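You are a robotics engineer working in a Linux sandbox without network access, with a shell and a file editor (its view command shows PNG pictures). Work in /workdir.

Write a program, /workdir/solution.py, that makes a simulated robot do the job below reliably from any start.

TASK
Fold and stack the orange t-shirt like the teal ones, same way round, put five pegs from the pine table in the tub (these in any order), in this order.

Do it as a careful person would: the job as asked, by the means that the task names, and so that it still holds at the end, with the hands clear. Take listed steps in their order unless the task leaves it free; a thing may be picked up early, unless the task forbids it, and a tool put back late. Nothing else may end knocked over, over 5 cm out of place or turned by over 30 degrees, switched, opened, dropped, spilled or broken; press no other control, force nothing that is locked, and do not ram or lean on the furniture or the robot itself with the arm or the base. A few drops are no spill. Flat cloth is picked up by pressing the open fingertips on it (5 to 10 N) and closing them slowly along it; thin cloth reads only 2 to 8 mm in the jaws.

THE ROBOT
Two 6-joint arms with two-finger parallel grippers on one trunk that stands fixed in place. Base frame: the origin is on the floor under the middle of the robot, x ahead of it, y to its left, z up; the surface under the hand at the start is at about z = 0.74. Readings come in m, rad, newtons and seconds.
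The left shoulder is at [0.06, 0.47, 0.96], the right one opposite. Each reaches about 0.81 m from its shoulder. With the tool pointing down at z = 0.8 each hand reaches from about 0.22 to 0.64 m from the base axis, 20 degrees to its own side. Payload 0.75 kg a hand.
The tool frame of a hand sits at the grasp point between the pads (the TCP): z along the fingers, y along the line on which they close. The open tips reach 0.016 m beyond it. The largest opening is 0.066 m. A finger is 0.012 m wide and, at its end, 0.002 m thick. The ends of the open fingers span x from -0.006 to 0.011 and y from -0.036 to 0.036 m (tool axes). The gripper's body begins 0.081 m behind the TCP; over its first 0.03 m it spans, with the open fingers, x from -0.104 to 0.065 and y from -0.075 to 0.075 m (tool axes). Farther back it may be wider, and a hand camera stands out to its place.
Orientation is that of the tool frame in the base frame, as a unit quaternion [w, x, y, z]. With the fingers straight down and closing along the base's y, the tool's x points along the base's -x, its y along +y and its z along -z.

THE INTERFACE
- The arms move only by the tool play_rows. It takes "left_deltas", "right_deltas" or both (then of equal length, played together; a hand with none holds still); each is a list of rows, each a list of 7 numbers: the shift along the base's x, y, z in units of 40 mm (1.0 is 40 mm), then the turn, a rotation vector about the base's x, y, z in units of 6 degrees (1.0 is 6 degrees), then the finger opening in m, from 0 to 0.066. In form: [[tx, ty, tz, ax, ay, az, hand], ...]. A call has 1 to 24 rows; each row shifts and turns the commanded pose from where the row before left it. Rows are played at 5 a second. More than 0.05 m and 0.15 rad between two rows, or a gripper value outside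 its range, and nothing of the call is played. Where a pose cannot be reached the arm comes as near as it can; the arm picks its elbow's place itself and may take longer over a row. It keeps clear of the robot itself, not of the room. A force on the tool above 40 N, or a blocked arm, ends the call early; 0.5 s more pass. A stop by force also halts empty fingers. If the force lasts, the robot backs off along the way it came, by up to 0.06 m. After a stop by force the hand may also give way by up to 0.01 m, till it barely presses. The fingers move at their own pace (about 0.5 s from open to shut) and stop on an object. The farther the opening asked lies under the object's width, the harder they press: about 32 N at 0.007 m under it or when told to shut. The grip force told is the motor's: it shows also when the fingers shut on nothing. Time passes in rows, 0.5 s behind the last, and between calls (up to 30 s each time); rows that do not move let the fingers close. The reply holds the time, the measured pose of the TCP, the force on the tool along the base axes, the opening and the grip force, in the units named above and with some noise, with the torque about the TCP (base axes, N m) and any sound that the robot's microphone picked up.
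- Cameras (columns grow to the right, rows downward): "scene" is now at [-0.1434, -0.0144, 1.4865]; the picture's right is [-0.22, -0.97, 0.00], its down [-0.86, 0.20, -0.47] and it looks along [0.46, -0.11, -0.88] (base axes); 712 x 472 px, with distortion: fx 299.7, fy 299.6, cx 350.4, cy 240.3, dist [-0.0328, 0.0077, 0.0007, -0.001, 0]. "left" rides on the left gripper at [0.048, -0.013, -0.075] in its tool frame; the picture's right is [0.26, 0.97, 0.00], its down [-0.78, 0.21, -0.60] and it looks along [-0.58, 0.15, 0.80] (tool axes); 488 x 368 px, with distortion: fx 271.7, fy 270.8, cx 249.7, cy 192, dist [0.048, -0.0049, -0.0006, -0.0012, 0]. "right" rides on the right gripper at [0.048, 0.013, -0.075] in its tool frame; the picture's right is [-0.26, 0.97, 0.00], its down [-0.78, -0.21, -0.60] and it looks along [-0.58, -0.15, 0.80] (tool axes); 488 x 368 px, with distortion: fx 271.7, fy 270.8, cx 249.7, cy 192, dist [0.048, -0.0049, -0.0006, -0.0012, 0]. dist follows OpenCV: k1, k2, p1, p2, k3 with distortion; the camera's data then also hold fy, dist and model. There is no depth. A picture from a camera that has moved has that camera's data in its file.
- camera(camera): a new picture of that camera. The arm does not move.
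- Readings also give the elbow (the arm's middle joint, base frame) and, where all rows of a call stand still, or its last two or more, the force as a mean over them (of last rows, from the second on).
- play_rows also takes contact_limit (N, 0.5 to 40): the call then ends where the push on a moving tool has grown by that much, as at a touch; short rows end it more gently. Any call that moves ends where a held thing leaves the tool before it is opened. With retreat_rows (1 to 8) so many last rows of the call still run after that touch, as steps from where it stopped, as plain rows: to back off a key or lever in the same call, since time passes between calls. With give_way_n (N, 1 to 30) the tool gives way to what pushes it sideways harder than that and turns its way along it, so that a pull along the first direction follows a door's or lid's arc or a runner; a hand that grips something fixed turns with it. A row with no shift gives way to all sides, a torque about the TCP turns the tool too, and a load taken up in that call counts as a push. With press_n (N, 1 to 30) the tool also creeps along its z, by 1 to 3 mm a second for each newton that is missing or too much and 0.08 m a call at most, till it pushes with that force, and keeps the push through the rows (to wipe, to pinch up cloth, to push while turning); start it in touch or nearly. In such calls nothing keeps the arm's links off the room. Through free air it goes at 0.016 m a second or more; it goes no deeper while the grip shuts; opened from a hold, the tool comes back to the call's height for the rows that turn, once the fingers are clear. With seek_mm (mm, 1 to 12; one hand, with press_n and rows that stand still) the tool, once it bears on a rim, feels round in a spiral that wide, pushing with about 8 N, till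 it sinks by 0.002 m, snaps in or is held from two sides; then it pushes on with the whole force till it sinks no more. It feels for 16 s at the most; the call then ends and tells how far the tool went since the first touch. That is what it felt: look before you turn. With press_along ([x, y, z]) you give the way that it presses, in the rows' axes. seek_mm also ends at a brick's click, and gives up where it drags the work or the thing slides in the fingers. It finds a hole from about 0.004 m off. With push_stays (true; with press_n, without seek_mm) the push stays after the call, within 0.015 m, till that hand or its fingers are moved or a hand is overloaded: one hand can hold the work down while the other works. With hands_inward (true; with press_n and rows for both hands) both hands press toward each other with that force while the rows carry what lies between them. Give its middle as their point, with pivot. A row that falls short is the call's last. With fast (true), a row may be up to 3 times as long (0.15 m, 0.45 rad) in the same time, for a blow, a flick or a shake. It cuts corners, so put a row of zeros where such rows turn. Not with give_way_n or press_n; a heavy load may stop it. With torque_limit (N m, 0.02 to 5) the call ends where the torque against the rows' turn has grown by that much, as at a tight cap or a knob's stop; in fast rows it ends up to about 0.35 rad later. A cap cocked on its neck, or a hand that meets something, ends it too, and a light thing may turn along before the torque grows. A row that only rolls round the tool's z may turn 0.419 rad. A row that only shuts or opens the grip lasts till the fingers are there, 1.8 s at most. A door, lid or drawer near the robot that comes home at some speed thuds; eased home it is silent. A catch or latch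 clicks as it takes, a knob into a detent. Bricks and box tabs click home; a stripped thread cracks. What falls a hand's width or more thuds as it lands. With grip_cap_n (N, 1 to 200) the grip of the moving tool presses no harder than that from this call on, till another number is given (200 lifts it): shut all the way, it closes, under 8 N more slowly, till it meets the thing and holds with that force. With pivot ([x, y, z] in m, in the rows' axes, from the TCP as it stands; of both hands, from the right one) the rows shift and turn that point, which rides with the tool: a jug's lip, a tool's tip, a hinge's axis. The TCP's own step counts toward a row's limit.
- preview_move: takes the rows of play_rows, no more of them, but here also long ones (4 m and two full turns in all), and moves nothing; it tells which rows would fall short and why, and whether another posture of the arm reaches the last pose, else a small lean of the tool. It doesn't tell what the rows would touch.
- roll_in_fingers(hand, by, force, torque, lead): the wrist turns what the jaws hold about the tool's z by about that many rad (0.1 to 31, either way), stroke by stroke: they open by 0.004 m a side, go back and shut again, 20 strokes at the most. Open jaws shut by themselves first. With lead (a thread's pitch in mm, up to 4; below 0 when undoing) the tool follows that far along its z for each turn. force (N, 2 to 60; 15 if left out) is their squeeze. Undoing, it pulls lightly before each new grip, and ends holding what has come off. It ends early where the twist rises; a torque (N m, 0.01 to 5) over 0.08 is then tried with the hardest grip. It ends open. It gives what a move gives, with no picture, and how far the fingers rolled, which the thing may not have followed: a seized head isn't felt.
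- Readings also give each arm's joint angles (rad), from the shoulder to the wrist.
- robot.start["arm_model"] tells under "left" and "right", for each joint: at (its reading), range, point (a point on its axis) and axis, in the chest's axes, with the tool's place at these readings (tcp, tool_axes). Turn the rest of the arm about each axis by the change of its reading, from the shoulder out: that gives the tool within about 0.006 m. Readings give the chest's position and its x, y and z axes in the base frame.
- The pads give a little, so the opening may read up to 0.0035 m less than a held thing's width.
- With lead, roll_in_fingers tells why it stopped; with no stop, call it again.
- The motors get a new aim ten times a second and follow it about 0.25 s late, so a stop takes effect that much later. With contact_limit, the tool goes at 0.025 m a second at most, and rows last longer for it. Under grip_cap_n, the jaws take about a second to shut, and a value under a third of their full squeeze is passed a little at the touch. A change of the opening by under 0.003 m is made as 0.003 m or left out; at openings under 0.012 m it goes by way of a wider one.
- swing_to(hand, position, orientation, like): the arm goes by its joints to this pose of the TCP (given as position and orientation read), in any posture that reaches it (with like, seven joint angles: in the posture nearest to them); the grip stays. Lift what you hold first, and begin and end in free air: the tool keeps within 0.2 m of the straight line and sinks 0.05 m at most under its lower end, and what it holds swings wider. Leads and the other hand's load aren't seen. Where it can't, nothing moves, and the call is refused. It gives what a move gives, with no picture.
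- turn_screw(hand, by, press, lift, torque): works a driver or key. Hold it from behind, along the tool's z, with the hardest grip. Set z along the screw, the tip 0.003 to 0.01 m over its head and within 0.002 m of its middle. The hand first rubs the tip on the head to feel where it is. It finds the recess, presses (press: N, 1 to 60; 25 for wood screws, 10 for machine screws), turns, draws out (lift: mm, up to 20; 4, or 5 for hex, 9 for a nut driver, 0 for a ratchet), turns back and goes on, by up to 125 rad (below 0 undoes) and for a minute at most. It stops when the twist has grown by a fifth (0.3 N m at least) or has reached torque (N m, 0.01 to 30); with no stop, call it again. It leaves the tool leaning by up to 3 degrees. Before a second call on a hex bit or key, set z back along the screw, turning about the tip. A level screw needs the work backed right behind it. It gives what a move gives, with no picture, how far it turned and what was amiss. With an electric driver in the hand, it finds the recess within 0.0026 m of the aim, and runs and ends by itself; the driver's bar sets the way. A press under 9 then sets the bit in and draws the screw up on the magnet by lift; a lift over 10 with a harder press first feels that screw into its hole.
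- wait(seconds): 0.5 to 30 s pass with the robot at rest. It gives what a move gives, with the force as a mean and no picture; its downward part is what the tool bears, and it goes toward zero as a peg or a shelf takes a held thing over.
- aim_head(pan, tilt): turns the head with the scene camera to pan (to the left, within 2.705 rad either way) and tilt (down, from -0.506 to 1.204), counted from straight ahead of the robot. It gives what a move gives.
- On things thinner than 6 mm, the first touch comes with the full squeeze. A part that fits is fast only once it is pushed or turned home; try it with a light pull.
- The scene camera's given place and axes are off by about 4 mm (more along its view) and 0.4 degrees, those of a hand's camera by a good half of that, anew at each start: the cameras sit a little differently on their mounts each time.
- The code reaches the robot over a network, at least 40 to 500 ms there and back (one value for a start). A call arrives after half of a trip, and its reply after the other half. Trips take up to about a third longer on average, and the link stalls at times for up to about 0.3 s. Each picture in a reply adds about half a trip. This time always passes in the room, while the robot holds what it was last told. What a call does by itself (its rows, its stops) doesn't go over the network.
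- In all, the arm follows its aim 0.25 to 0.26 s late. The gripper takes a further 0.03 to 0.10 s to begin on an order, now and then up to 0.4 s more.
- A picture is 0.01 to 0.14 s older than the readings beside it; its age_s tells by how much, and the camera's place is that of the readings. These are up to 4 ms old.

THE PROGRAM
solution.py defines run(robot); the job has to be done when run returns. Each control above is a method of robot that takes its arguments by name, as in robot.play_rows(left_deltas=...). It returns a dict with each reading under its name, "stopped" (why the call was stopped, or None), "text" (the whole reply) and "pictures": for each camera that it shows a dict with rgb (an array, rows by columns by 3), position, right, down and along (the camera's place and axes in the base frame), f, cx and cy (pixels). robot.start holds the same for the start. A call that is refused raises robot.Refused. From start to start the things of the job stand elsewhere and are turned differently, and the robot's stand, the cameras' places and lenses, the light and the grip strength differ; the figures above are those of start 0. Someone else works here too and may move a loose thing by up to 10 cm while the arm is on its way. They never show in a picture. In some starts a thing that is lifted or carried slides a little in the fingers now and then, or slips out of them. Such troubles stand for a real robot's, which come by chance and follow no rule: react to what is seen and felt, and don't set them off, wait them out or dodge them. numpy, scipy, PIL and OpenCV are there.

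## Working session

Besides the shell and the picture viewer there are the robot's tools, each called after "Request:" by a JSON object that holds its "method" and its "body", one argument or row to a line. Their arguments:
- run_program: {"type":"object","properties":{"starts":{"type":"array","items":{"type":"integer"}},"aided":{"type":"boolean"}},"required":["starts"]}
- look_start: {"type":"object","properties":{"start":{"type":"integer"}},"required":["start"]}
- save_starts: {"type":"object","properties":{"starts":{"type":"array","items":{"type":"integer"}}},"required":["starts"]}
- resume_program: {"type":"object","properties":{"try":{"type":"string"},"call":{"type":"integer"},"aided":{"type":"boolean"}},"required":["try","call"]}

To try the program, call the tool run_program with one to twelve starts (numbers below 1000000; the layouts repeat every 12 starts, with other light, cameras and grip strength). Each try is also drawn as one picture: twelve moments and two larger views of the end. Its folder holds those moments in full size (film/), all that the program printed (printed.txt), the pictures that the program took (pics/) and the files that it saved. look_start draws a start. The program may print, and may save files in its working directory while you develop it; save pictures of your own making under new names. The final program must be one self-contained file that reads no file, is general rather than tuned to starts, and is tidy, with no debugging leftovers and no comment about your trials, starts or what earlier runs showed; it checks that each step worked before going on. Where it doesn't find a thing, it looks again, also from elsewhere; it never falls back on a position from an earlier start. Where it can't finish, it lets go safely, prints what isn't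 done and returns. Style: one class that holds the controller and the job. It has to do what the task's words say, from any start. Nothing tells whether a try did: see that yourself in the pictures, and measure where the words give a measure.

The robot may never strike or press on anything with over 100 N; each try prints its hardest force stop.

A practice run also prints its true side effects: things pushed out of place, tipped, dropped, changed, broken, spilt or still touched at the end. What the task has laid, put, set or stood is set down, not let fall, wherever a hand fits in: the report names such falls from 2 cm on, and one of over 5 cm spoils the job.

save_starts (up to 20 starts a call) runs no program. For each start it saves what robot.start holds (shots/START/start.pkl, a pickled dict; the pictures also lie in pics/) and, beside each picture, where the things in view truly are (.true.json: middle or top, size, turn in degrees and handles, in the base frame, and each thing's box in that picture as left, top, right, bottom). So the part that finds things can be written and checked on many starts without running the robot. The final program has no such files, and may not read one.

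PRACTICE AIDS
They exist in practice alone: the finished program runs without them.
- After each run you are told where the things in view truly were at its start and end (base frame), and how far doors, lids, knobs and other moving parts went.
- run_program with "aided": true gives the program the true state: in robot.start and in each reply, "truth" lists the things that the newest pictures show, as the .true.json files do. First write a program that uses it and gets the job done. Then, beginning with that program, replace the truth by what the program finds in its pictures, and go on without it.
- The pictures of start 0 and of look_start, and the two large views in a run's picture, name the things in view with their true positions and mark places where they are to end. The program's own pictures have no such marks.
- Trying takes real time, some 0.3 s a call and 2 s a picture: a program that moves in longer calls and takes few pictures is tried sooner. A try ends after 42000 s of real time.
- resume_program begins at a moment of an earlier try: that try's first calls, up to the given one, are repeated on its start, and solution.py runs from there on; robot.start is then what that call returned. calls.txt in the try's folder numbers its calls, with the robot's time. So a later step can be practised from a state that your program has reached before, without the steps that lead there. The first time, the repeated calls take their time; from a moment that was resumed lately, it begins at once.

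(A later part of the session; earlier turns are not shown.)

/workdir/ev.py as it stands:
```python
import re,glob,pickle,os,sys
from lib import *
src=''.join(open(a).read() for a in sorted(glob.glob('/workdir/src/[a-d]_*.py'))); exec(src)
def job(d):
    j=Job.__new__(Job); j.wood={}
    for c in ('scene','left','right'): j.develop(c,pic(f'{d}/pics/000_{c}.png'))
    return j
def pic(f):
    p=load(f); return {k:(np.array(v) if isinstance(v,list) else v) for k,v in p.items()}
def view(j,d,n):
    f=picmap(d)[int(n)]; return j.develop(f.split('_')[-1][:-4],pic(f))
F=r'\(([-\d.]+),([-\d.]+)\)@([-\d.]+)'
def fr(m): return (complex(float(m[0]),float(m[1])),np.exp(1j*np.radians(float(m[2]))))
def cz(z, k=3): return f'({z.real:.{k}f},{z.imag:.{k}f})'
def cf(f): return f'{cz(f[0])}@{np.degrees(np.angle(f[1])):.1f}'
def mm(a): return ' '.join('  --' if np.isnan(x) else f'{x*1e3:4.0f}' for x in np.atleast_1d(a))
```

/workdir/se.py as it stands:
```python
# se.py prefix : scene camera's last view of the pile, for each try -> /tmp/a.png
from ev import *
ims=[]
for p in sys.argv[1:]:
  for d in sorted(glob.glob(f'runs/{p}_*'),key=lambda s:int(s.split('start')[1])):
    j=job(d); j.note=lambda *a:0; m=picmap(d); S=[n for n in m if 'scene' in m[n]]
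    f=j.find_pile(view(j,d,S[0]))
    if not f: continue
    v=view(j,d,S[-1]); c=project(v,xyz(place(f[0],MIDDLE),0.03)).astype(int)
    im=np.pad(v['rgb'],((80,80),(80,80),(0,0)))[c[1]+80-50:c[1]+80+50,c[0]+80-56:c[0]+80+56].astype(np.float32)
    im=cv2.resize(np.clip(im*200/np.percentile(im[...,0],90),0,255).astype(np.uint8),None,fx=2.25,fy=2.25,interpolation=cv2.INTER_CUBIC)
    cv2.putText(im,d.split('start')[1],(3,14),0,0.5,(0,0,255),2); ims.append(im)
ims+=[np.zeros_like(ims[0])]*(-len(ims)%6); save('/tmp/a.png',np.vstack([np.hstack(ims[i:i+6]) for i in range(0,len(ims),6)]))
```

Request:
{"method": "run_program", "body": {
  "starts": [700008,700009,700010,700011,700012,700013,700014,700015,700016,700017,700018,700019]
}}

```text
start 700008: the program ran to its end; ended at 429 s after 232 calls; force stops 0; side effects: peg was let fall 3 cm into its place; picture: runs/061_start700008/film.png
truly, at the start (base frame, m): orange t-shirt middle [0.441, -0.264, 0.742], its own corners (two of the hem, then the upper outer ends) [[0.228, -0.454, 0.742], [0.193, -0.123, 0.742], [0.529, -0.001, 0.743], [0.582, -0.503, 0.743]], the middle of its top edge [0.643, -0.243, 0.742], 100% lying open; peg middle [0.304, 0.161, 0.748], turned 112.0 degrees; peg tub top [0.739, 0.26, 0.744], turned 75.0 degrees; peg middle [0.327, -0.059, 0.748], turned -169.0 degrees; peg middle [0.59, 0.117, 0.748], turned -60.0 degrees; peg middle [0.236, 0.002, 0.748], turned 89.0 degrees; peg middle [0.469, 0.12, 0.748], turned -23.0 degrees
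truly, at the end (base frame, m): orange t-shirt middle [0.352, -0.623, 0.795], its own corners (two of the hem, then the upper outer ends) [[0.436, -0.587, 0.787], [0.428, -0.685, 0.787], [0.397, -0.557, 0.793], [0.402, -0.692, 0.807]], the middle of its top edge [0.465, -0.619, 0.783], 26% lying open; peg middle [0.766, 0.25, 0.752], turned 60.0 degrees; peg tub top [0.738, 0.261, 0.744], turned 75.0 degrees; peg middle [0.714, 0.273, 0.752], turned 62.0 degrees; peg middle [0.746, 0.275, 0.752], turned -105.0 degrees; peg middle [0.785, 0.266, 0.764], turned 74.0 degrees; peg middle [0.759, 0.267, 0.764], turned -116.0 degrees; folded teal t-shirt middle [0.356, -0.616, 0.771], turned -90.0 degrees; folded teal t-shirt middle [0.355, -0.613, 0.75], turned -93.0 degrees

start 700009: the program ran to its end; ended at 352 s after 235 calls; force stops 0; side effects: none; picture: runs/061_start700009/film.png
truly, at the start (base frame, m): orange t-shirt middle [0.441, -0.265, 0.742], its own corners (two of the hem, then the upper outer ends) [[0.228, -0.454, 0.742], [0.193, -0.123, 0.742], [0.529, -0.001, 0.743], [0.582, -0.504, 0.743]], the middle of its top edge [0.643, -0.243, 0.742], 100% lying open; peg middle [0.417, 0.182, 0.748], turned -141.0 degrees; peg tub top [0.699, 0.21, 0.744], turned -175.0 degrees; peg middle [0.51, 0.151, 0.748], turned 153.0 degrees; peg middle [0.346, -0.03, 0.748], turned -105.0 degrees; peg middle [0.472, 0.042, 0.748], turned -131.0 degrees; peg middle [0.368, 0.057, 0.748], turned -48.0 degrees; tub middle [0.699, 0.21, 0.762], turned -175.0 degrees
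truly, at the end (base frame, m): orange t-shirt middle [0.351, -0.659, 0.794], its own corners (two of the hem, then the upper outer ends) [[0.444, -0.604, 0.793], [0.409, -0.712, 0.79], [0.399, -0.588, 0.795], [0.394, -0.701, 0.792]], the middle of its top edge [0.455, -0.631, 0.789], 28% lying open; peg middle [0.748, 0.218, 0.752], turned 89.0 degrees; peg tub top [0.706, 0.212, 0.744], turned -177.0 degrees; peg middle [0.719, 0.22, 0.752], turned -87.0 degrees; peg middle [0.7, 0.216, 0.752], turned 90.0 degrees; peg middle [0.744, 0.217, 0.768], turned -87.0 degrees; peg middle [0.722, 0.211, 0.768], turned -83.0 degrees; folded teal t-shirt middle [0.359, -0.652, 0.771], turned -81.0 degrees; folded teal t-shirt middle [0.36, -0.642, 0.75], turned -83.0 degrees

start 700010: the program ran to its end; ended at 371 s after 244 calls; force stops 1, the hardest at 40 N; side effects: none; picture: runs/061_start700010/film.png
truly, at the start (base frame, m): orange t-shirt middle [0.473, -0.122, 0.742], its own corners (two of the hem, then the upper outer ends) [[0.259, -0.31, 0.742], [0.226, 0.021, 0.742], [0.562, 0.141, 0.743], [0.612, -0.361, 0.743]], the middle of its top edge [0.675, -0.102, 0.742], 100% lying open; peg middle [0.372, 0.347, 0.748], turned 4.0 degrees; peg tub top [0.597, 0.313, 0.744], turned -99.0 degrees; peg middle [0.732, 0.304, 0.748], turned -12.0 degrees; peg middle [0.358, 0.184, 0.748], turned -87.0 degrees; peg middle [0.265, 0.137, 0.748], turned -62.0 degrees; peg middle [0.496, 0.165, 0.748], turned -126.0 degrees; tub middle [0.597, 0.313, 0.762], turned -99.0 degrees
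truly, at the end (base frame, m): orange t-shirt middle [0.361, -0.509, 0.794], its own corners (two of the hem, then the upper outer ends) [[0.446, -0.445, 0.783], [0.427, -0.578, 0.786], [0.406, -0.457, 0.793], [0.401, -0.553, 0.798]], the middle of its top edge [0.476, -0.499, 0.783], 27% lying open; peg middle [0.631, 0.31, 0.752], turned -107.0 degrees; peg tub top [0.597, 0.313, 0.744], turned -99.0 degrees; peg middle [0.616, 0.32, 0.752], turned -98.0 degrees; peg middle [0.56, 0.328, 0.752], turned -95.0 degrees; peg middle [0.624, 0.319, 0.768], turned -105.0 degrees; peg middle [0.586, 0.329, 0.752], turned -97.0 degrees; folded teal t-shirt middle [0.374, -0.502, 0.771], turned -86.0 degrees; folded teal t-shirt middle [0.374, -0.497, 0.75], turned -89.0 degrees

start 700011: the program ran to its end; ended at 379 s after 236 calls; force stops 0; side effects: none; picture: runs/061_start700011/film.png
truly, at the start (base frame, m): orange t-shirt middle [0.506, -0.167, 0.742], its own corners (two of the hem, then the upper outer ends) [[0.296, -0.361, 0.742], [0.256, -0.03, 0.742], [0.59, 0.097, 0.743], [0.65, -0.404, 0.743]], the middle of its top edge [0.707, -0.143, 0.742], 100% lying open; peg middle [0.361, 0.118, 0.748], turned 0.0 degrees; peg tub top [0.693, 0.413, 0.744], turned 105.0 degrees; peg middle [0.285, 0.066, 0.748], turned -93.0 degrees; peg middle [0.308, 0.221, 0.748], turned 75.0 degrees; peg middle [0.645, 0.145, 0.748], turned -155.0 degrees; peg middle [0.531, 0.215, 0.748], turned -158.0 degrees; tub middle [0.693, 0.413, 0.762], turned 105.0 degrees
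truly, at the end (base frame, m): orange t-shirt middle [0.486, -0.536, 0.794], its own corners (two of the hem, then the upper outer ends) [[0.549, -0.525, 0.787], [0.539, -0.603, 0.787], [0.549, -0.48, 0.793], [0.521, -0.599, 0.798]], the middle of its top edge [0.602, -0.555, 0.782], 27% lying open; peg middle [0.728, 0.432, 0.752], turned 110.0 degrees; peg tub top [0.693, 0.414, 0.744], turned 105.0 degrees; peg middle [0.695, 0.427, 0.752], turned -81.0 degrees; peg middle [0.679, 0.423, 0.752], turned -72.0 degrees; peg middle [0.712, 0.431, 0.763], turned 106.0 degrees; peg middle [0.691, 0.423, 0.768], turned 107.0 degrees; folded teal t-shirt middle [0.49, -0.534, 0.771], turned -98.0 degrees; folded teal t-shirt middle [0.49, -0.536, 0.75], turned -102.0 degrees

start 700012: the program ran to its end; ended at 310 s after 218 calls; force stops 0; side effects: none; picture: runs/061_start700012/film.png
truly, at the start (base frame, m): orange t-shirt middle [0.441, -0.064, 0.742], its own corners (two of the hem, then the upper outer ends) [[0.228, -0.254, 0.742], [0.193, 0.077, 0.742], [0.529, 0.199, 0.743], [0.582, -0.303, 0.743]], the middle of its top edge [0.643, -0.043, 0.742], 100% lying open; peg middle [0.445, 0.352, 0.748], turned -130.0 degrees; peg tub top [0.696, 0.247, 0.744], turned -69.0 degrees; peg middle [0.225, 0.296, 0.748], turned -3.0 degrees; peg middle [0.305, 0.368, 0.748], turned 87.0 degrees; peg middle [0.444, 0.209, 0.748], turned 23.0 degrees; peg middle [0.63, 0.395, 0.748], turned 106.0 degrees
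truly, at the end (base frame, m): orange t-shirt middle [0.318, -0.387, 0.794], its own corners (two of the hem, then the upper outer ends) [[0.388, -0.358, 0.787], [0.41, -0.422, 0.794], [0.36, -0.319, 0.793], [0.37, -0.437, 0.796]], the middle of its top edge [0.442, -0.391, 0.783], 28% lying open; peg middle [0.729, 0.259, 0.752], turned -73.0 degrees; peg tub top [0.697, 0.25, 0.744], turned -67.0 degrees; peg middle [0.714, 0.252, 0.752], turned 105.0 degrees; peg middle [0.692, 0.245, 0.752], turned 103.0 degrees; peg middle [0.715, 0.264, 0.768], turned -68.0 degrees; peg middle [0.686, 0.257, 0.768], turned 119.0 degrees; folded teal t-shirt middle [0.336, -0.394, 0.771], turned -93.0 degrees; folded teal t-shirt middle [0.334, -0.393, 0.75], turned -95.0 degrees

start 700013: the program ran to its end; ended at 365 s after 227 calls; force stops 1, the hardest at 40 N; side effects: none; picture: runs/061_start700013/film.png
truly, at the start (base frame, m): orange t-shirt middle [0.43, -0.168, 0.742], its own corners (two of the hem, then the upper outer ends) [[0.209, -0.348, 0.742], [0.189, -0.016, 0.742], [0.529, 0.091, 0.743], [0.56, -0.412, 0.743]], the middle of its top edge [0.632, -0.155, 0.742], 100% lying open; peg middle [0.568, 0.142, 0.748], turned 24.0 degrees; peg tub top [0.572, 0.384, 0.744], turned 38.0 degrees; peg middle [0.341, 0.242, 0.748], turned -97.0 degrees; peg middle [0.289, 0.104, 0.748], turned -61.0 degrees; peg middle [0.696, 0.165, 0.748], turned 57.0 degrees; peg middle [0.255, 0.244, 0.748], turned 159.0 degrees; tub middle [0.572, 0.384, 0.762], turned 38.0 degrees
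truly, at the end (base frame, m): orange t-shirt middle [0.356, -0.528, 0.795], its own corners (two of the hem, then the upper outer ends) [[0.424, -0.522, 0.787], [0.418, -0.603, 0.789], [0.415, -0.481, 0.796], [0.394, -0.592, 0.801]], the middle of its top edge [0.47, -0.544, 0.783], 27% lying open; peg middle [0.59, 0.357, 0.752], turned -138.0 degrees; peg tub top [0.572, 0.384, 0.744], turned 38.0 degrees; peg middle [0.58, 0.374, 0.752], turned 43.0 degrees; peg middle [0.55, 0.4, 0.752], turned 43.0 degrees; peg middle [0.589, 0.353, 0.768], turned 43.0 degrees; peg middle [0.563, 0.39, 0.752], turned 43.0 degrees; folded teal t-shirt middle [0.369, -0.522, 0.771], turned -94.0 degrees; folded teal t-shirt middle [0.367, -0.523, 0.75], turned -96.0 degrees; tub middle [0.572, 0.384, 0.762], turned 38.0 degrees

start 700014: the program ran to its end; ended at 411 s after 222 calls; force stops 0; side effects: none; picture: runs/061_start700014/film.png
truly, at the start (base frame, m): orange t-shirt middle [0.47, -0.166, 0.742], its own corners (two of the hem, then the upper outer ends) [[0.266, -0.365, 0.742], [0.216, -0.036, 0.742], [0.545, 0.1, 0.742], [0.621, -0.399, 0.743]], the middle of its top edge [0.67, -0.136, 0.742], 100% lying open; peg middle [0.349, 0.16, 0.748], turned 10.0 degrees; peg tub top [0.754, 0.379, 0.744], turned -99.0 degrees; peg middle [0.421, 0.223, 0.748], turned 171.0 degrees; peg middle [0.351, 0.246, 0.748], turned -96.0 degrees; peg middle [0.622, 0.283, 0.748], turned 161.0 degrees; peg middle [0.461, 0.147, 0.748], turned -156.0 degrees; tub middle [0.754, 0.379, 0.762], turned -99.0 degrees
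truly, at the end (base frame, m): orange t-shirt middle [0.323, -0.504, 0.793], its own corners (two of the hem, then the upper outer ends) [[0.396, -0.452, 0.787], [0.379, -0.586, 0.789], [0.366, -0.467, 0.786], [0.373, -0.55, 0.791]], the middle of its top edge [0.447, -0.508, 0.783], 28% lying open; peg middle [0.779, 0.361, 0.752], turned 85.0 degrees; peg tub top [0.745, 0.38, 0.744], turned -99.0 degrees; peg middle [0.747, 0.37, 0.752], turned 83.0 degrees; peg middle [0.729, 0.374, 0.752], turned -93.0 degrees; peg middle [0.762, 0.368, 0.763], turned -90.0 degrees; peg middle [0.74, 0.372, 0.768], turned -86.0 degrees; folded teal t-shirt middle [0.334, -0.501, 0.771], turned -89.0 degrees; folded teal t-shirt middle [0.331, -0.498, 0.75], turned -91.0 degrees

start 700015: the program ran to its end; ended at 439 s after 226 calls; force stops 0; side effects: none; picture: runs/061_start700015/film.png
truly, at the start (base frame, m): orange t-shirt middle [0.456, -0.265, 0.742], its own corners (two of the hem, then the upper outer ends) [[0.253, -0.466, 0.742], [0.201, -0.137, 0.742], [0.53, 0.002, 0.743], [0.609, -0.496, 0.743]], the middle of its top edge [0.656, -0.233, 0.742], 100% lying open; peg middle [0.279, -0.047, 0.748], turned 59.0 degrees; peg tub top [0.727, 0.302, 0.744], turned -100.0 degrees; peg middle [0.403, 0.048, 0.748], turned -93.0 degrees; peg middle [0.268, 0.188, 0.748], turned -10.0 degrees; peg middle [0.536, 0.032, 0.748], turned -4.0 degrees; peg middle [0.574, 0.121, 0.748], turned 94.0 degrees
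truly, at the end (base frame, m): orange t-shirt middle [0.362, -0.648, 0.794], its own corners (two of the hem, then the upper outer ends) [[0.455, -0.614, 0.787], [0.42, -0.736, 0.789], [0.413, -0.587, 0.799], [0.404, -0.705, 0.791]], the middle of its top edge [0.475, -0.658, 0.783], 28% lying open; peg middle [0.749, 0.294, 0.752], turned -105.0 degrees; peg tub top [0.714, 0.305, 0.744], turned -101.0 degrees; peg middle [0.721, 0.305, 0.752], turned -104.0 degrees; peg middle [0.703, 0.31, 0.752], turned 70.0 degrees; peg middle [0.735, 0.3, 0.764], turned 71.0 degrees; peg middle [0.711, 0.308, 0.768], turned -101.0 degrees; folded teal t-shirt middle [0.368, -0.648, 0.771], turned -97.0 degrees; folded teal t-shirt middle [0.366, -0.651, 0.75], turned -99.0 degrees
truly, parts that move: top dark chest of drawers dark drawer slides from 0 (shut) to 313 (open) mm: 0 at the start, 0 to 0 on the way, 0 at the end

start 700016: the program ran to its end; ended at 310 s after 223 calls; force stops 0; side effects: none; picture: runs/061_start700016/film.png
truly, at the start (base frame, m): orange t-shirt middle [0.441, -0.265, 0.742], its own corners (two of the hem, then the upper outer ends) [[0.228, -0.454, 0.742], [0.193, -0.123, 0.742], [0.529, -0.001, 0.743], [0.582, -0.504, 0.743]], the middle of its top edge [0.643, -0.243, 0.742], 100% lying open; peg middle [0.479, 0.058, 0.748], turned 35.0 degrees; peg middle [0.379, 0.184, 0.748], turned -112.0 degrees; peg middle [0.361, 0.087, 0.748], turned -169.0 degrees; peg middle [0.577, 0.062, 0.748], turned 154.0 degrees; peg middle [0.347, 0.01, 0.748], turned 170.0 degrees
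truly, at the end (base frame, m): orange t-shirt middle [0.352, -0.632, 0.793], its own corners (two of the hem, then the upper outer ends) [[0.409, -0.523, 0.788], [0.443, -0.672, 0.786], [0.393, -0.58, 0.787], [0.404, -0.662, 0.791]], the middle of its top edge [0.459, -0.6, 0.783], 28% lying open; peg tub top [0.679, 0.298, 0.744], turned 107.0 degrees; peg middle [0.68, 0.311, 0.752], turned 107.0 degrees; peg middle [0.667, 0.292, 0.752], turned 94.0 degrees; peg middle [0.692, 0.314, 0.768], turned -78.0 degrees; peg middle [0.676, 0.3, 0.768], turned 108.0 degrees; folded teal t-shirt middle [0.36, -0.629, 0.771], turned -72.0 degrees; folded teal t-shirt middle [0.358, -0.623, 0.75], turned -74.0 degrees

start 700017: the program ran to its end; ended at 352 s after 220 calls; force stops 0; side effects: peg was let fall 2 cm into its place; picture: runs/061_start700017/film.png
truly, at the start (base frame, m): orange t-shirt middle [0.441, -0.065, 0.742], its own corners (two of the hem, then the upper outer ends) [[0.228, -0.254, 0.742], [0.193, 0.077, 0.742], [0.529, 0.199, 0.743], [0.582, -0.304, 0.743]], the middle of its top edge [0.643, -0.043, 0.742], 100% lying open; peg middle [0.477, 0.252, 0.748], turned -14.0 degrees; peg tub top [0.485, 0.381, 0.744], turned 180.0 degrees; peg middle [0.682, 0.378, 0.748], turned 17.0 degrees; peg middle [0.317, 0.33, 0.748], turned 176.0 degrees; peg middle [0.281, 0.264, 0.748], turned -143.0 degrees; peg middle [0.63, 0.251, 0.748], turned 26.0 degrees; tub middle [0.485, 0.381, 0.762], turned 180.0 degrees
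truly, at the end (base frame, m): orange t-shirt middle [0.399, -0.442, 0.795], its own corners (two of the hem, then the upper outer ends) [[0.475, -0.41, 0.788], [0.488, -0.445, 0.791], [0.428, -0.382, 0.799], [0.45, -0.474, 0.801]], the middle of its top edge [0.502, -0.425, 0.783], 26% lying open; peg middle [0.524, 0.381, 0.752], turned 87.0 degrees; peg tub top [0.485, 0.381, 0.744], turned 180.0 degrees; peg middle [0.484, 0.391, 0.752], turned 88.0 degrees; peg middle [0.465, 0.386, 0.752], turned -92.0 degrees; peg middle [0.509, 0.391, 0.752], turned -95.0 degrees; peg middle [0.48, 0.387, 0.768], turned -87.0 degrees; folded teal t-shirt middle [0.408, -0.443, 0.771], turned -78.0 degrees; folded teal t-shirt middle [0.408, -0.434, 0.75], turned -81.0 degrees; tub middle [0.485, 0.381, 0.762], turned 180.0 degrees

start 700018: the program ran to its end; ended at 338 s after 238 calls; force stops 0; side effects: none; picture: runs/061_start700018/film.png
truly, at the start (base frame, m): orange t-shirt middle [0.488, -0.174, 0.742], its own corners (two of the hem, then the upper outer ends) [[0.275, -0.364, 0.742], [0.24, -0.033, 0.742], [0.576, 0.089, 0.743], [0.629, -0.413, 0.743]], the middle of its top edge [0.69, -0.153, 0.742], 100% lying open; peg middle [0.233, 0.299, 0.748], turned -171.0 degrees; peg tub top [0.745, 0.326, 0.744], turned 103.0 degrees; peg middle [0.57, 0.427, 0.748], turned 174.0 degrees; peg middle [0.42, 0.202, 0.748], turned -153.0 degrees; peg middle [0.536, 0.247, 0.748], turned -16.0 degrees; peg middle [0.606, 0.146, 0.748], turned -41.0 degrees; tub middle [0.745, 0.326, 0.762], turned 103.0 degrees
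truly, at the end (base frame, m): orange t-shirt middle [0.369, -0.567, 0.794], its own corners (two of the hem, then the upper outer ends) [[0.452, -0.481, 0.787], [0.452, -0.626, 0.787], [0.369, -0.552, 0.787], [0.403, -0.615, 0.796]], the middle of its top edge [0.481, -0.561, 0.783], 26% lying open; peg middle [0.785, 0.345, 0.752], turned 99.0 degrees; peg tub top [0.744, 0.329, 0.744], turned 104.0 degrees; peg middle [0.739, 0.338, 0.752], turned 100.0 degrees; peg middle [0.77, 0.351, 0.764], turned -83.0 degrees; peg middle [0.751, 0.339, 0.768], turned -69.0 degrees; folded teal t-shirt middle [0.375, -0.564, 0.771], turned -87.0 degrees; folded teal t-shirt middle [0.375, -0.559, 0.75], turned -89.0 degrees
truly, parts that move: top dark chest of drawers dark drawer slides from 0 (shut) to 313 (open) mm: 0 at the start, 0 to 0 on the way, 0 at the end

start 700019: the program ran to its end; ended at 336 s after 226 calls; force stops 0; side effects: none; picture: runs/061_start700019/film.png
truly, at the start (base frame, m): orange t-shirt middle [0.491, -0.215, 0.742], its own corners (two of the hem, then the upper outer ends) [[0.278, -0.404, 0.742], [0.243, -0.073, 0.742], [0.579, 0.048, 0.743], [0.632, -0.454, 0.743]], the middle of its top edge [0.693, -0.193, 0.742], 100% lying open; peg middle [0.353, 0.138, 0.748], turned 177.0 degrees; peg tub top [0.721, 0.288, 0.744], turned -30.0 degrees; peg middle [0.286, 0.235, 0.748], turned -139.0 degrees; peg middle [0.578, 0.211, 0.748], turned -39.0 degrees; peg middle [0.542, 0.136, 0.748], turned 166.0 degrees; peg middle [0.299, 0.037, 0.748], turned 115.0 degrees
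truly, at the end (base frame, m): orange t-shirt middle [0.405, -0.587, 0.793], its own corners (two of the hem, then the upper outer ends) [[0.491, -0.511, 0.794], [0.501, -0.624, 0.787], [0.442, -0.523, 0.797], [0.46, -0.632, 0.799]], the middle of its top edge [0.507, -0.561, 0.785], 26% lying open; peg middle [0.73, 0.27, 0.752], turned -116.0 degrees; peg tub top [0.713, 0.291, 0.744], turned -32.0 degrees; peg middle [0.71, 0.28, 0.752], turned -116.0 degrees; peg middle [0.69, 0.298, 0.752], turned -104.0 degrees; peg middle [0.718, 0.273, 0.768], turned 59.0 degrees; peg middle [0.702, 0.285, 0.768], turned -126.0 degrees; folded teal t-shirt middle [0.41, -0.588, 0.771], turned -75.0 degrees; folded teal t-shirt middle [0.408, -0.579, 0.75], turned -78.0 degrees
```

```bash
cd /workdir && python3 fq.py 061; python3 se.py 061; cat fq.py | head -80
```

```text
700008  230  181   88    0 |   -4    5    4  -12 |    3    9    9    4 |   -1    9 3 
700009  229  198   89    2 |    3   -1   10    1 |    2    8    4    2 |   11    1 2 
700010  231  183   90    4 |   -1    6   -2   -3 |    4    8    5    3 |    3    9 3 
700011  229  173   93   -2 |   -3    3   -5   -8 |    4    6    3    2 |    1   21 3 
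700012  244  174   92    3 |   10    2  -10   -0 |    4   12    1    2 |    9    7 2 
700013  232  186   87   -4 |    0    6   10  -11 |    5   12    9    3 |   -9    5 3 
700014  236  194   87   -4 |    3    7   11   -8 |    4    7    9    8 |   -5   13 4 
700015  231  199   86   -1 |   -1    4   14   -4 |    3    9   13    6 |    5    9 3 
700016  228  203   84   -4 |    1    3    2   10 |    3    9    4   20 |   -1    1 2 
700017  220  181   89    0 |   -2   -7  -11    3 |    5    9    1    6 |    3    1 2 
700018  228  191   88    0 |   -4    3   -3    5 |    3    8    3   12 |    1    7 4 
700019  221  183   88    0 |   -6   -2   -8    2 |    5    9    4    7 |    5    1 3 
        230  185   88    0 |   -1    3    0   -2 |    4    9    4    5 |    2    7
          6    9    2    3 |    4    4    8    6 |    1    2    4    5 |    5    6
          L    W fill  rot | over: near far r l  | stick near far r l  | collar v,u looks
# fq.py prefix : measures of unaided runs from their pictures -> /tmp/e.png (pile), /tmp/t.png (tub), /tmp/s.png (all top views)
from ev import *
def tops(d):
    j=job(d); m=picmap(d); R=[n for n in m if 'right' in m[n]]; pos={n:np.array(json.load(open(m[n][:-3]+'json'))['position']) for n in R}
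    T=[n for n in R if np.linalg.norm(pos[n]-pos[R[-1]])<0.025]
    j.note=lambda *a:0; s=max(n for n in m if 'scene' in m[n] and n<T[0]); pile=j.find_pile(view(j,d,s))[0]
    return j,T,j.find_pile(view(j,d,T[0]),pile)[0],m
def measure(j,v,f):
    G=j.grid(MIDDLE+0j,0.17,0.16,0.001)
    m=j.mask(v,'orange',place(f,G),0.056); o=cv2.morphologyEx((m>0).astype(np.uint8),cv2.MORPH_OPEN,np.ones((4,4)))
    c=max(cv2.findContours(o,cv2.RETR_EXTERNAL,cv2.CHAIN_APPROX_NONE)[0],key=cv2.contourArea); o[:]=0; cv2.drawContours(o,[c],-1,1,-1)
    h=np.zeros_like(o); cv2.drawContours(h,[cv2.convexHull(c)],-1,1,-1); o|=h&cv2.dilate((m==0).astype(np.uint8),np.ones((5,5)))
    z=G[o>0]-MIDDLE
    an=np.radians(np.arange(-20,20,.5)); ar=[np.ptp((z*np.exp(-1j*t)).real)*np.ptp((z*np.exp(-1j*t)).imag) for t in an]; t=an[np.argmin(ar)]; w=z*np.exp(-1j*t)
    def edge(a,b):
        k=np.round(b*1e3).astype(int); k-=k.min(); e=np.full(k.max()+1,-1.); np.maximum.at(e,k,a); return e.max()-np.median(e[len(e)//10:-len(e)//10])
    try: c=j.collar_offset(v,f)
    except RuntimeError: c=np.nan+0j
    return [np.ptp(w.real),np.ptp(w.imag),len(z)*1e-6/min(ar)/10,np.degrees(t)/1e3,-z.real.min()-.1145,z.real.max()-.1145,-z.imag.min()-.0945,z.imag.max()-.0945,
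            edge(-w.real,w.imag),edge(w.real,w.imag),edge(-w.imag,w.real),edge(w.imag,w.real),c.imag,c.real]
def show(v,f,tag,res):
    im=ortho_frame(v,[f[0].real,f[0].imag],[f[1].real,f[1].imag],0.795,0.18,0.5,-.15,.15,res).astype(np.float32); im=np.clip(im*200/np.percentile(im[...,0],90),0,255).astype(np.uint8)
    P=both_sides(PACKET); cv2.polylines(im,[np.round(np.c_[(.15-P.imag)/res,(.5-P.real)/res]).astype(np.int32)],True,(0,255,255),1); cv2.putText(im,tag,(3,14),0,0.5,(0,0,255),2); return im
def sheet(name,ims,cols):
    ims=ims+[np.zeros_like(ims[0])]*(-len(ims)%cols); save(name,np.vstack([np.hstack(ims[i:i+cols]) for i in range(0,len(ims),cols)]))
if __name__=='__main__':
    E,U,S,R=[],[],[],[]
    for d in sorted(glob.glob(f'runs/{sys.argv[1]}_*')):
        st=d.split('start')[1]
        try: j,T,f,m=tops(d); v=view(j,d,T[-1]); r=measure(j,v,f)
        except Exception as e: print(st,'no top view',e); continue
        R.append(r); print(st,mm(r[:4]),'|',mm(r[4:8]),'|',mm(r[8:12]),'|',mm(r[12:]),len(T)-1,open(d+'/printed.txt').read().strip()[:80])
        E.append(show(v,f,st,0.0014)); S+=[show(view(j,d,n),f,f'{st[-2:]} #{n}',0.002) for n in T[1:]]
        v=view(j,d,max(n for n in m if 'scene' in m[n])); t=j.find_tub(v)
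        im=ortho(v,0.76,0.18,0.86,-0.14,0.5,0.0028).astype(np.float32); U.append(np.clip(im*200/np.percentile(im[...,0],90),0,255).astype(np.uint8))
    for fn in (np.median,np.std): r=fn(R,axis=0); print('      ',mm(r[:4]),'|',mm(r[4:8]),'|',mm(r[8:12]),'|',mm(r[12:]))
    print('          L    W fill  rot | over: near far r l  | stick near far r l  | collar v,u looks')
    sheet('/tmp/e.png',E,6); sheet('/tmp/t.png',U,6); sheet('/tmp/s.png',S,11)
```

View /tmp/e.png

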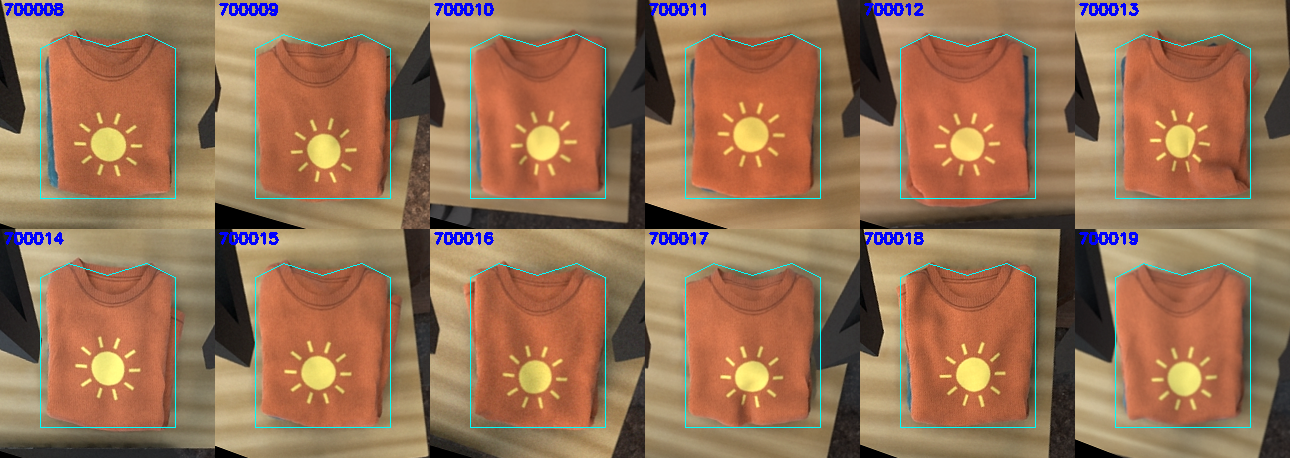

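View /tmp/t.png

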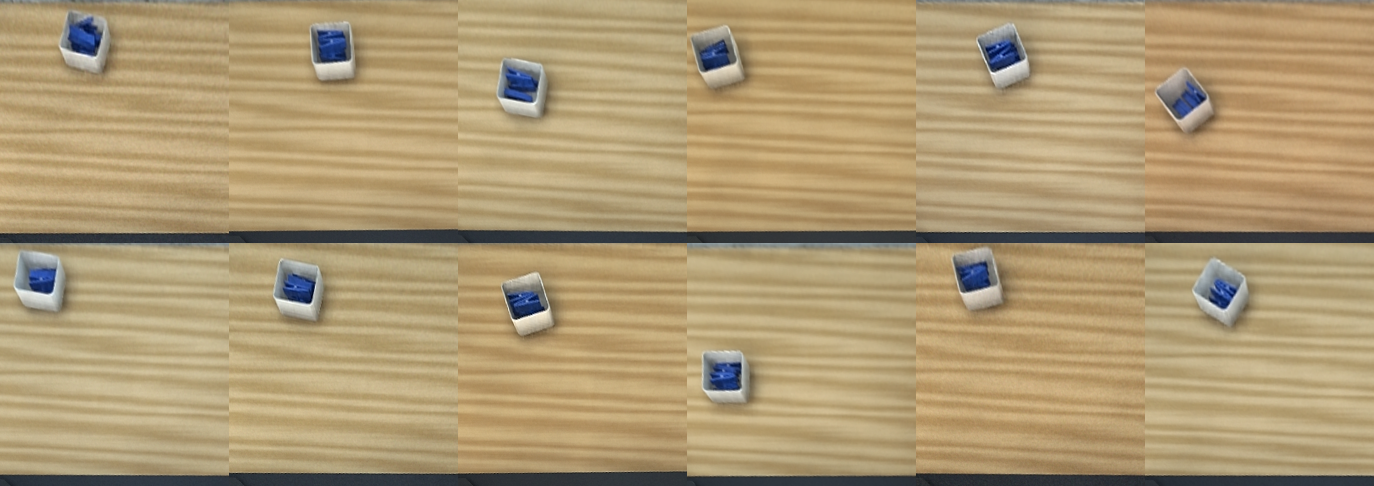

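View /tmp/a.png

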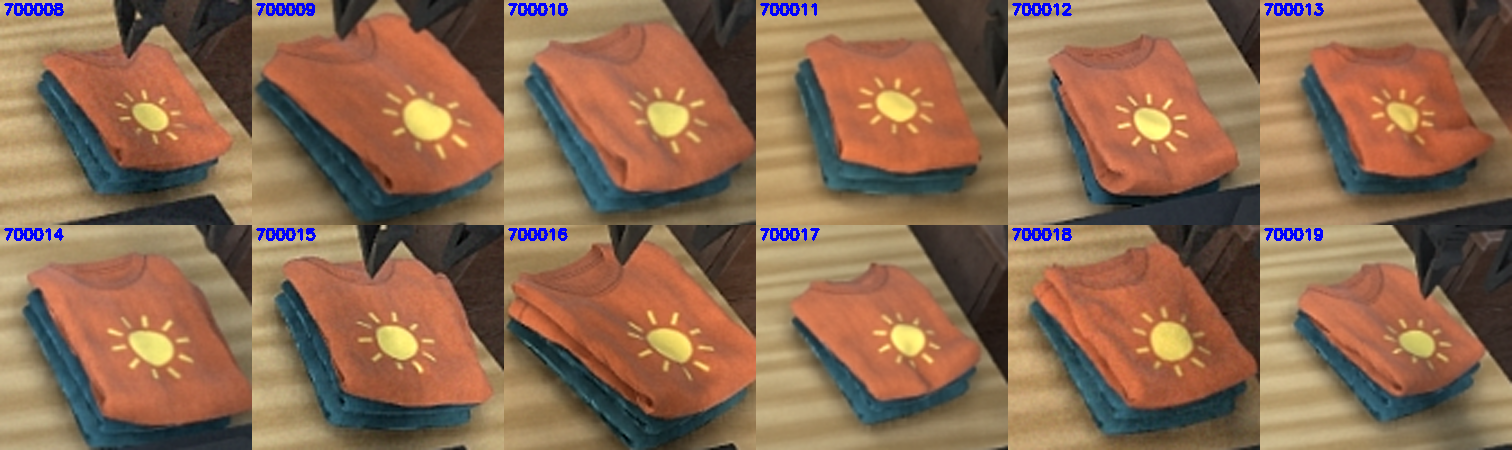

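```bash
cd /workdir && ls runs/061_start700010 && for s in 700010 700013; do echo == $s; wc -l runs/061_start$s/calls.txt; grep -n -i -E "stop|force" runs/061_start$s/calls.txt | cut -c1-220 | head -20; done; head -5 runs/061_start700010/calls.txt | cut -c1-250
```

```text
calls.txt
film
film.png
pics
printed.txt
solution.py
== 700010
244 runs/061_start700010/calls.txt
== 700013
227 runs/061_start700013/calls.txt
1 3.5 s play_rows
2 4.8 s aim_head
3 4.9 s camera
4 8.7 s play_rows
5 8.9 s camera
```

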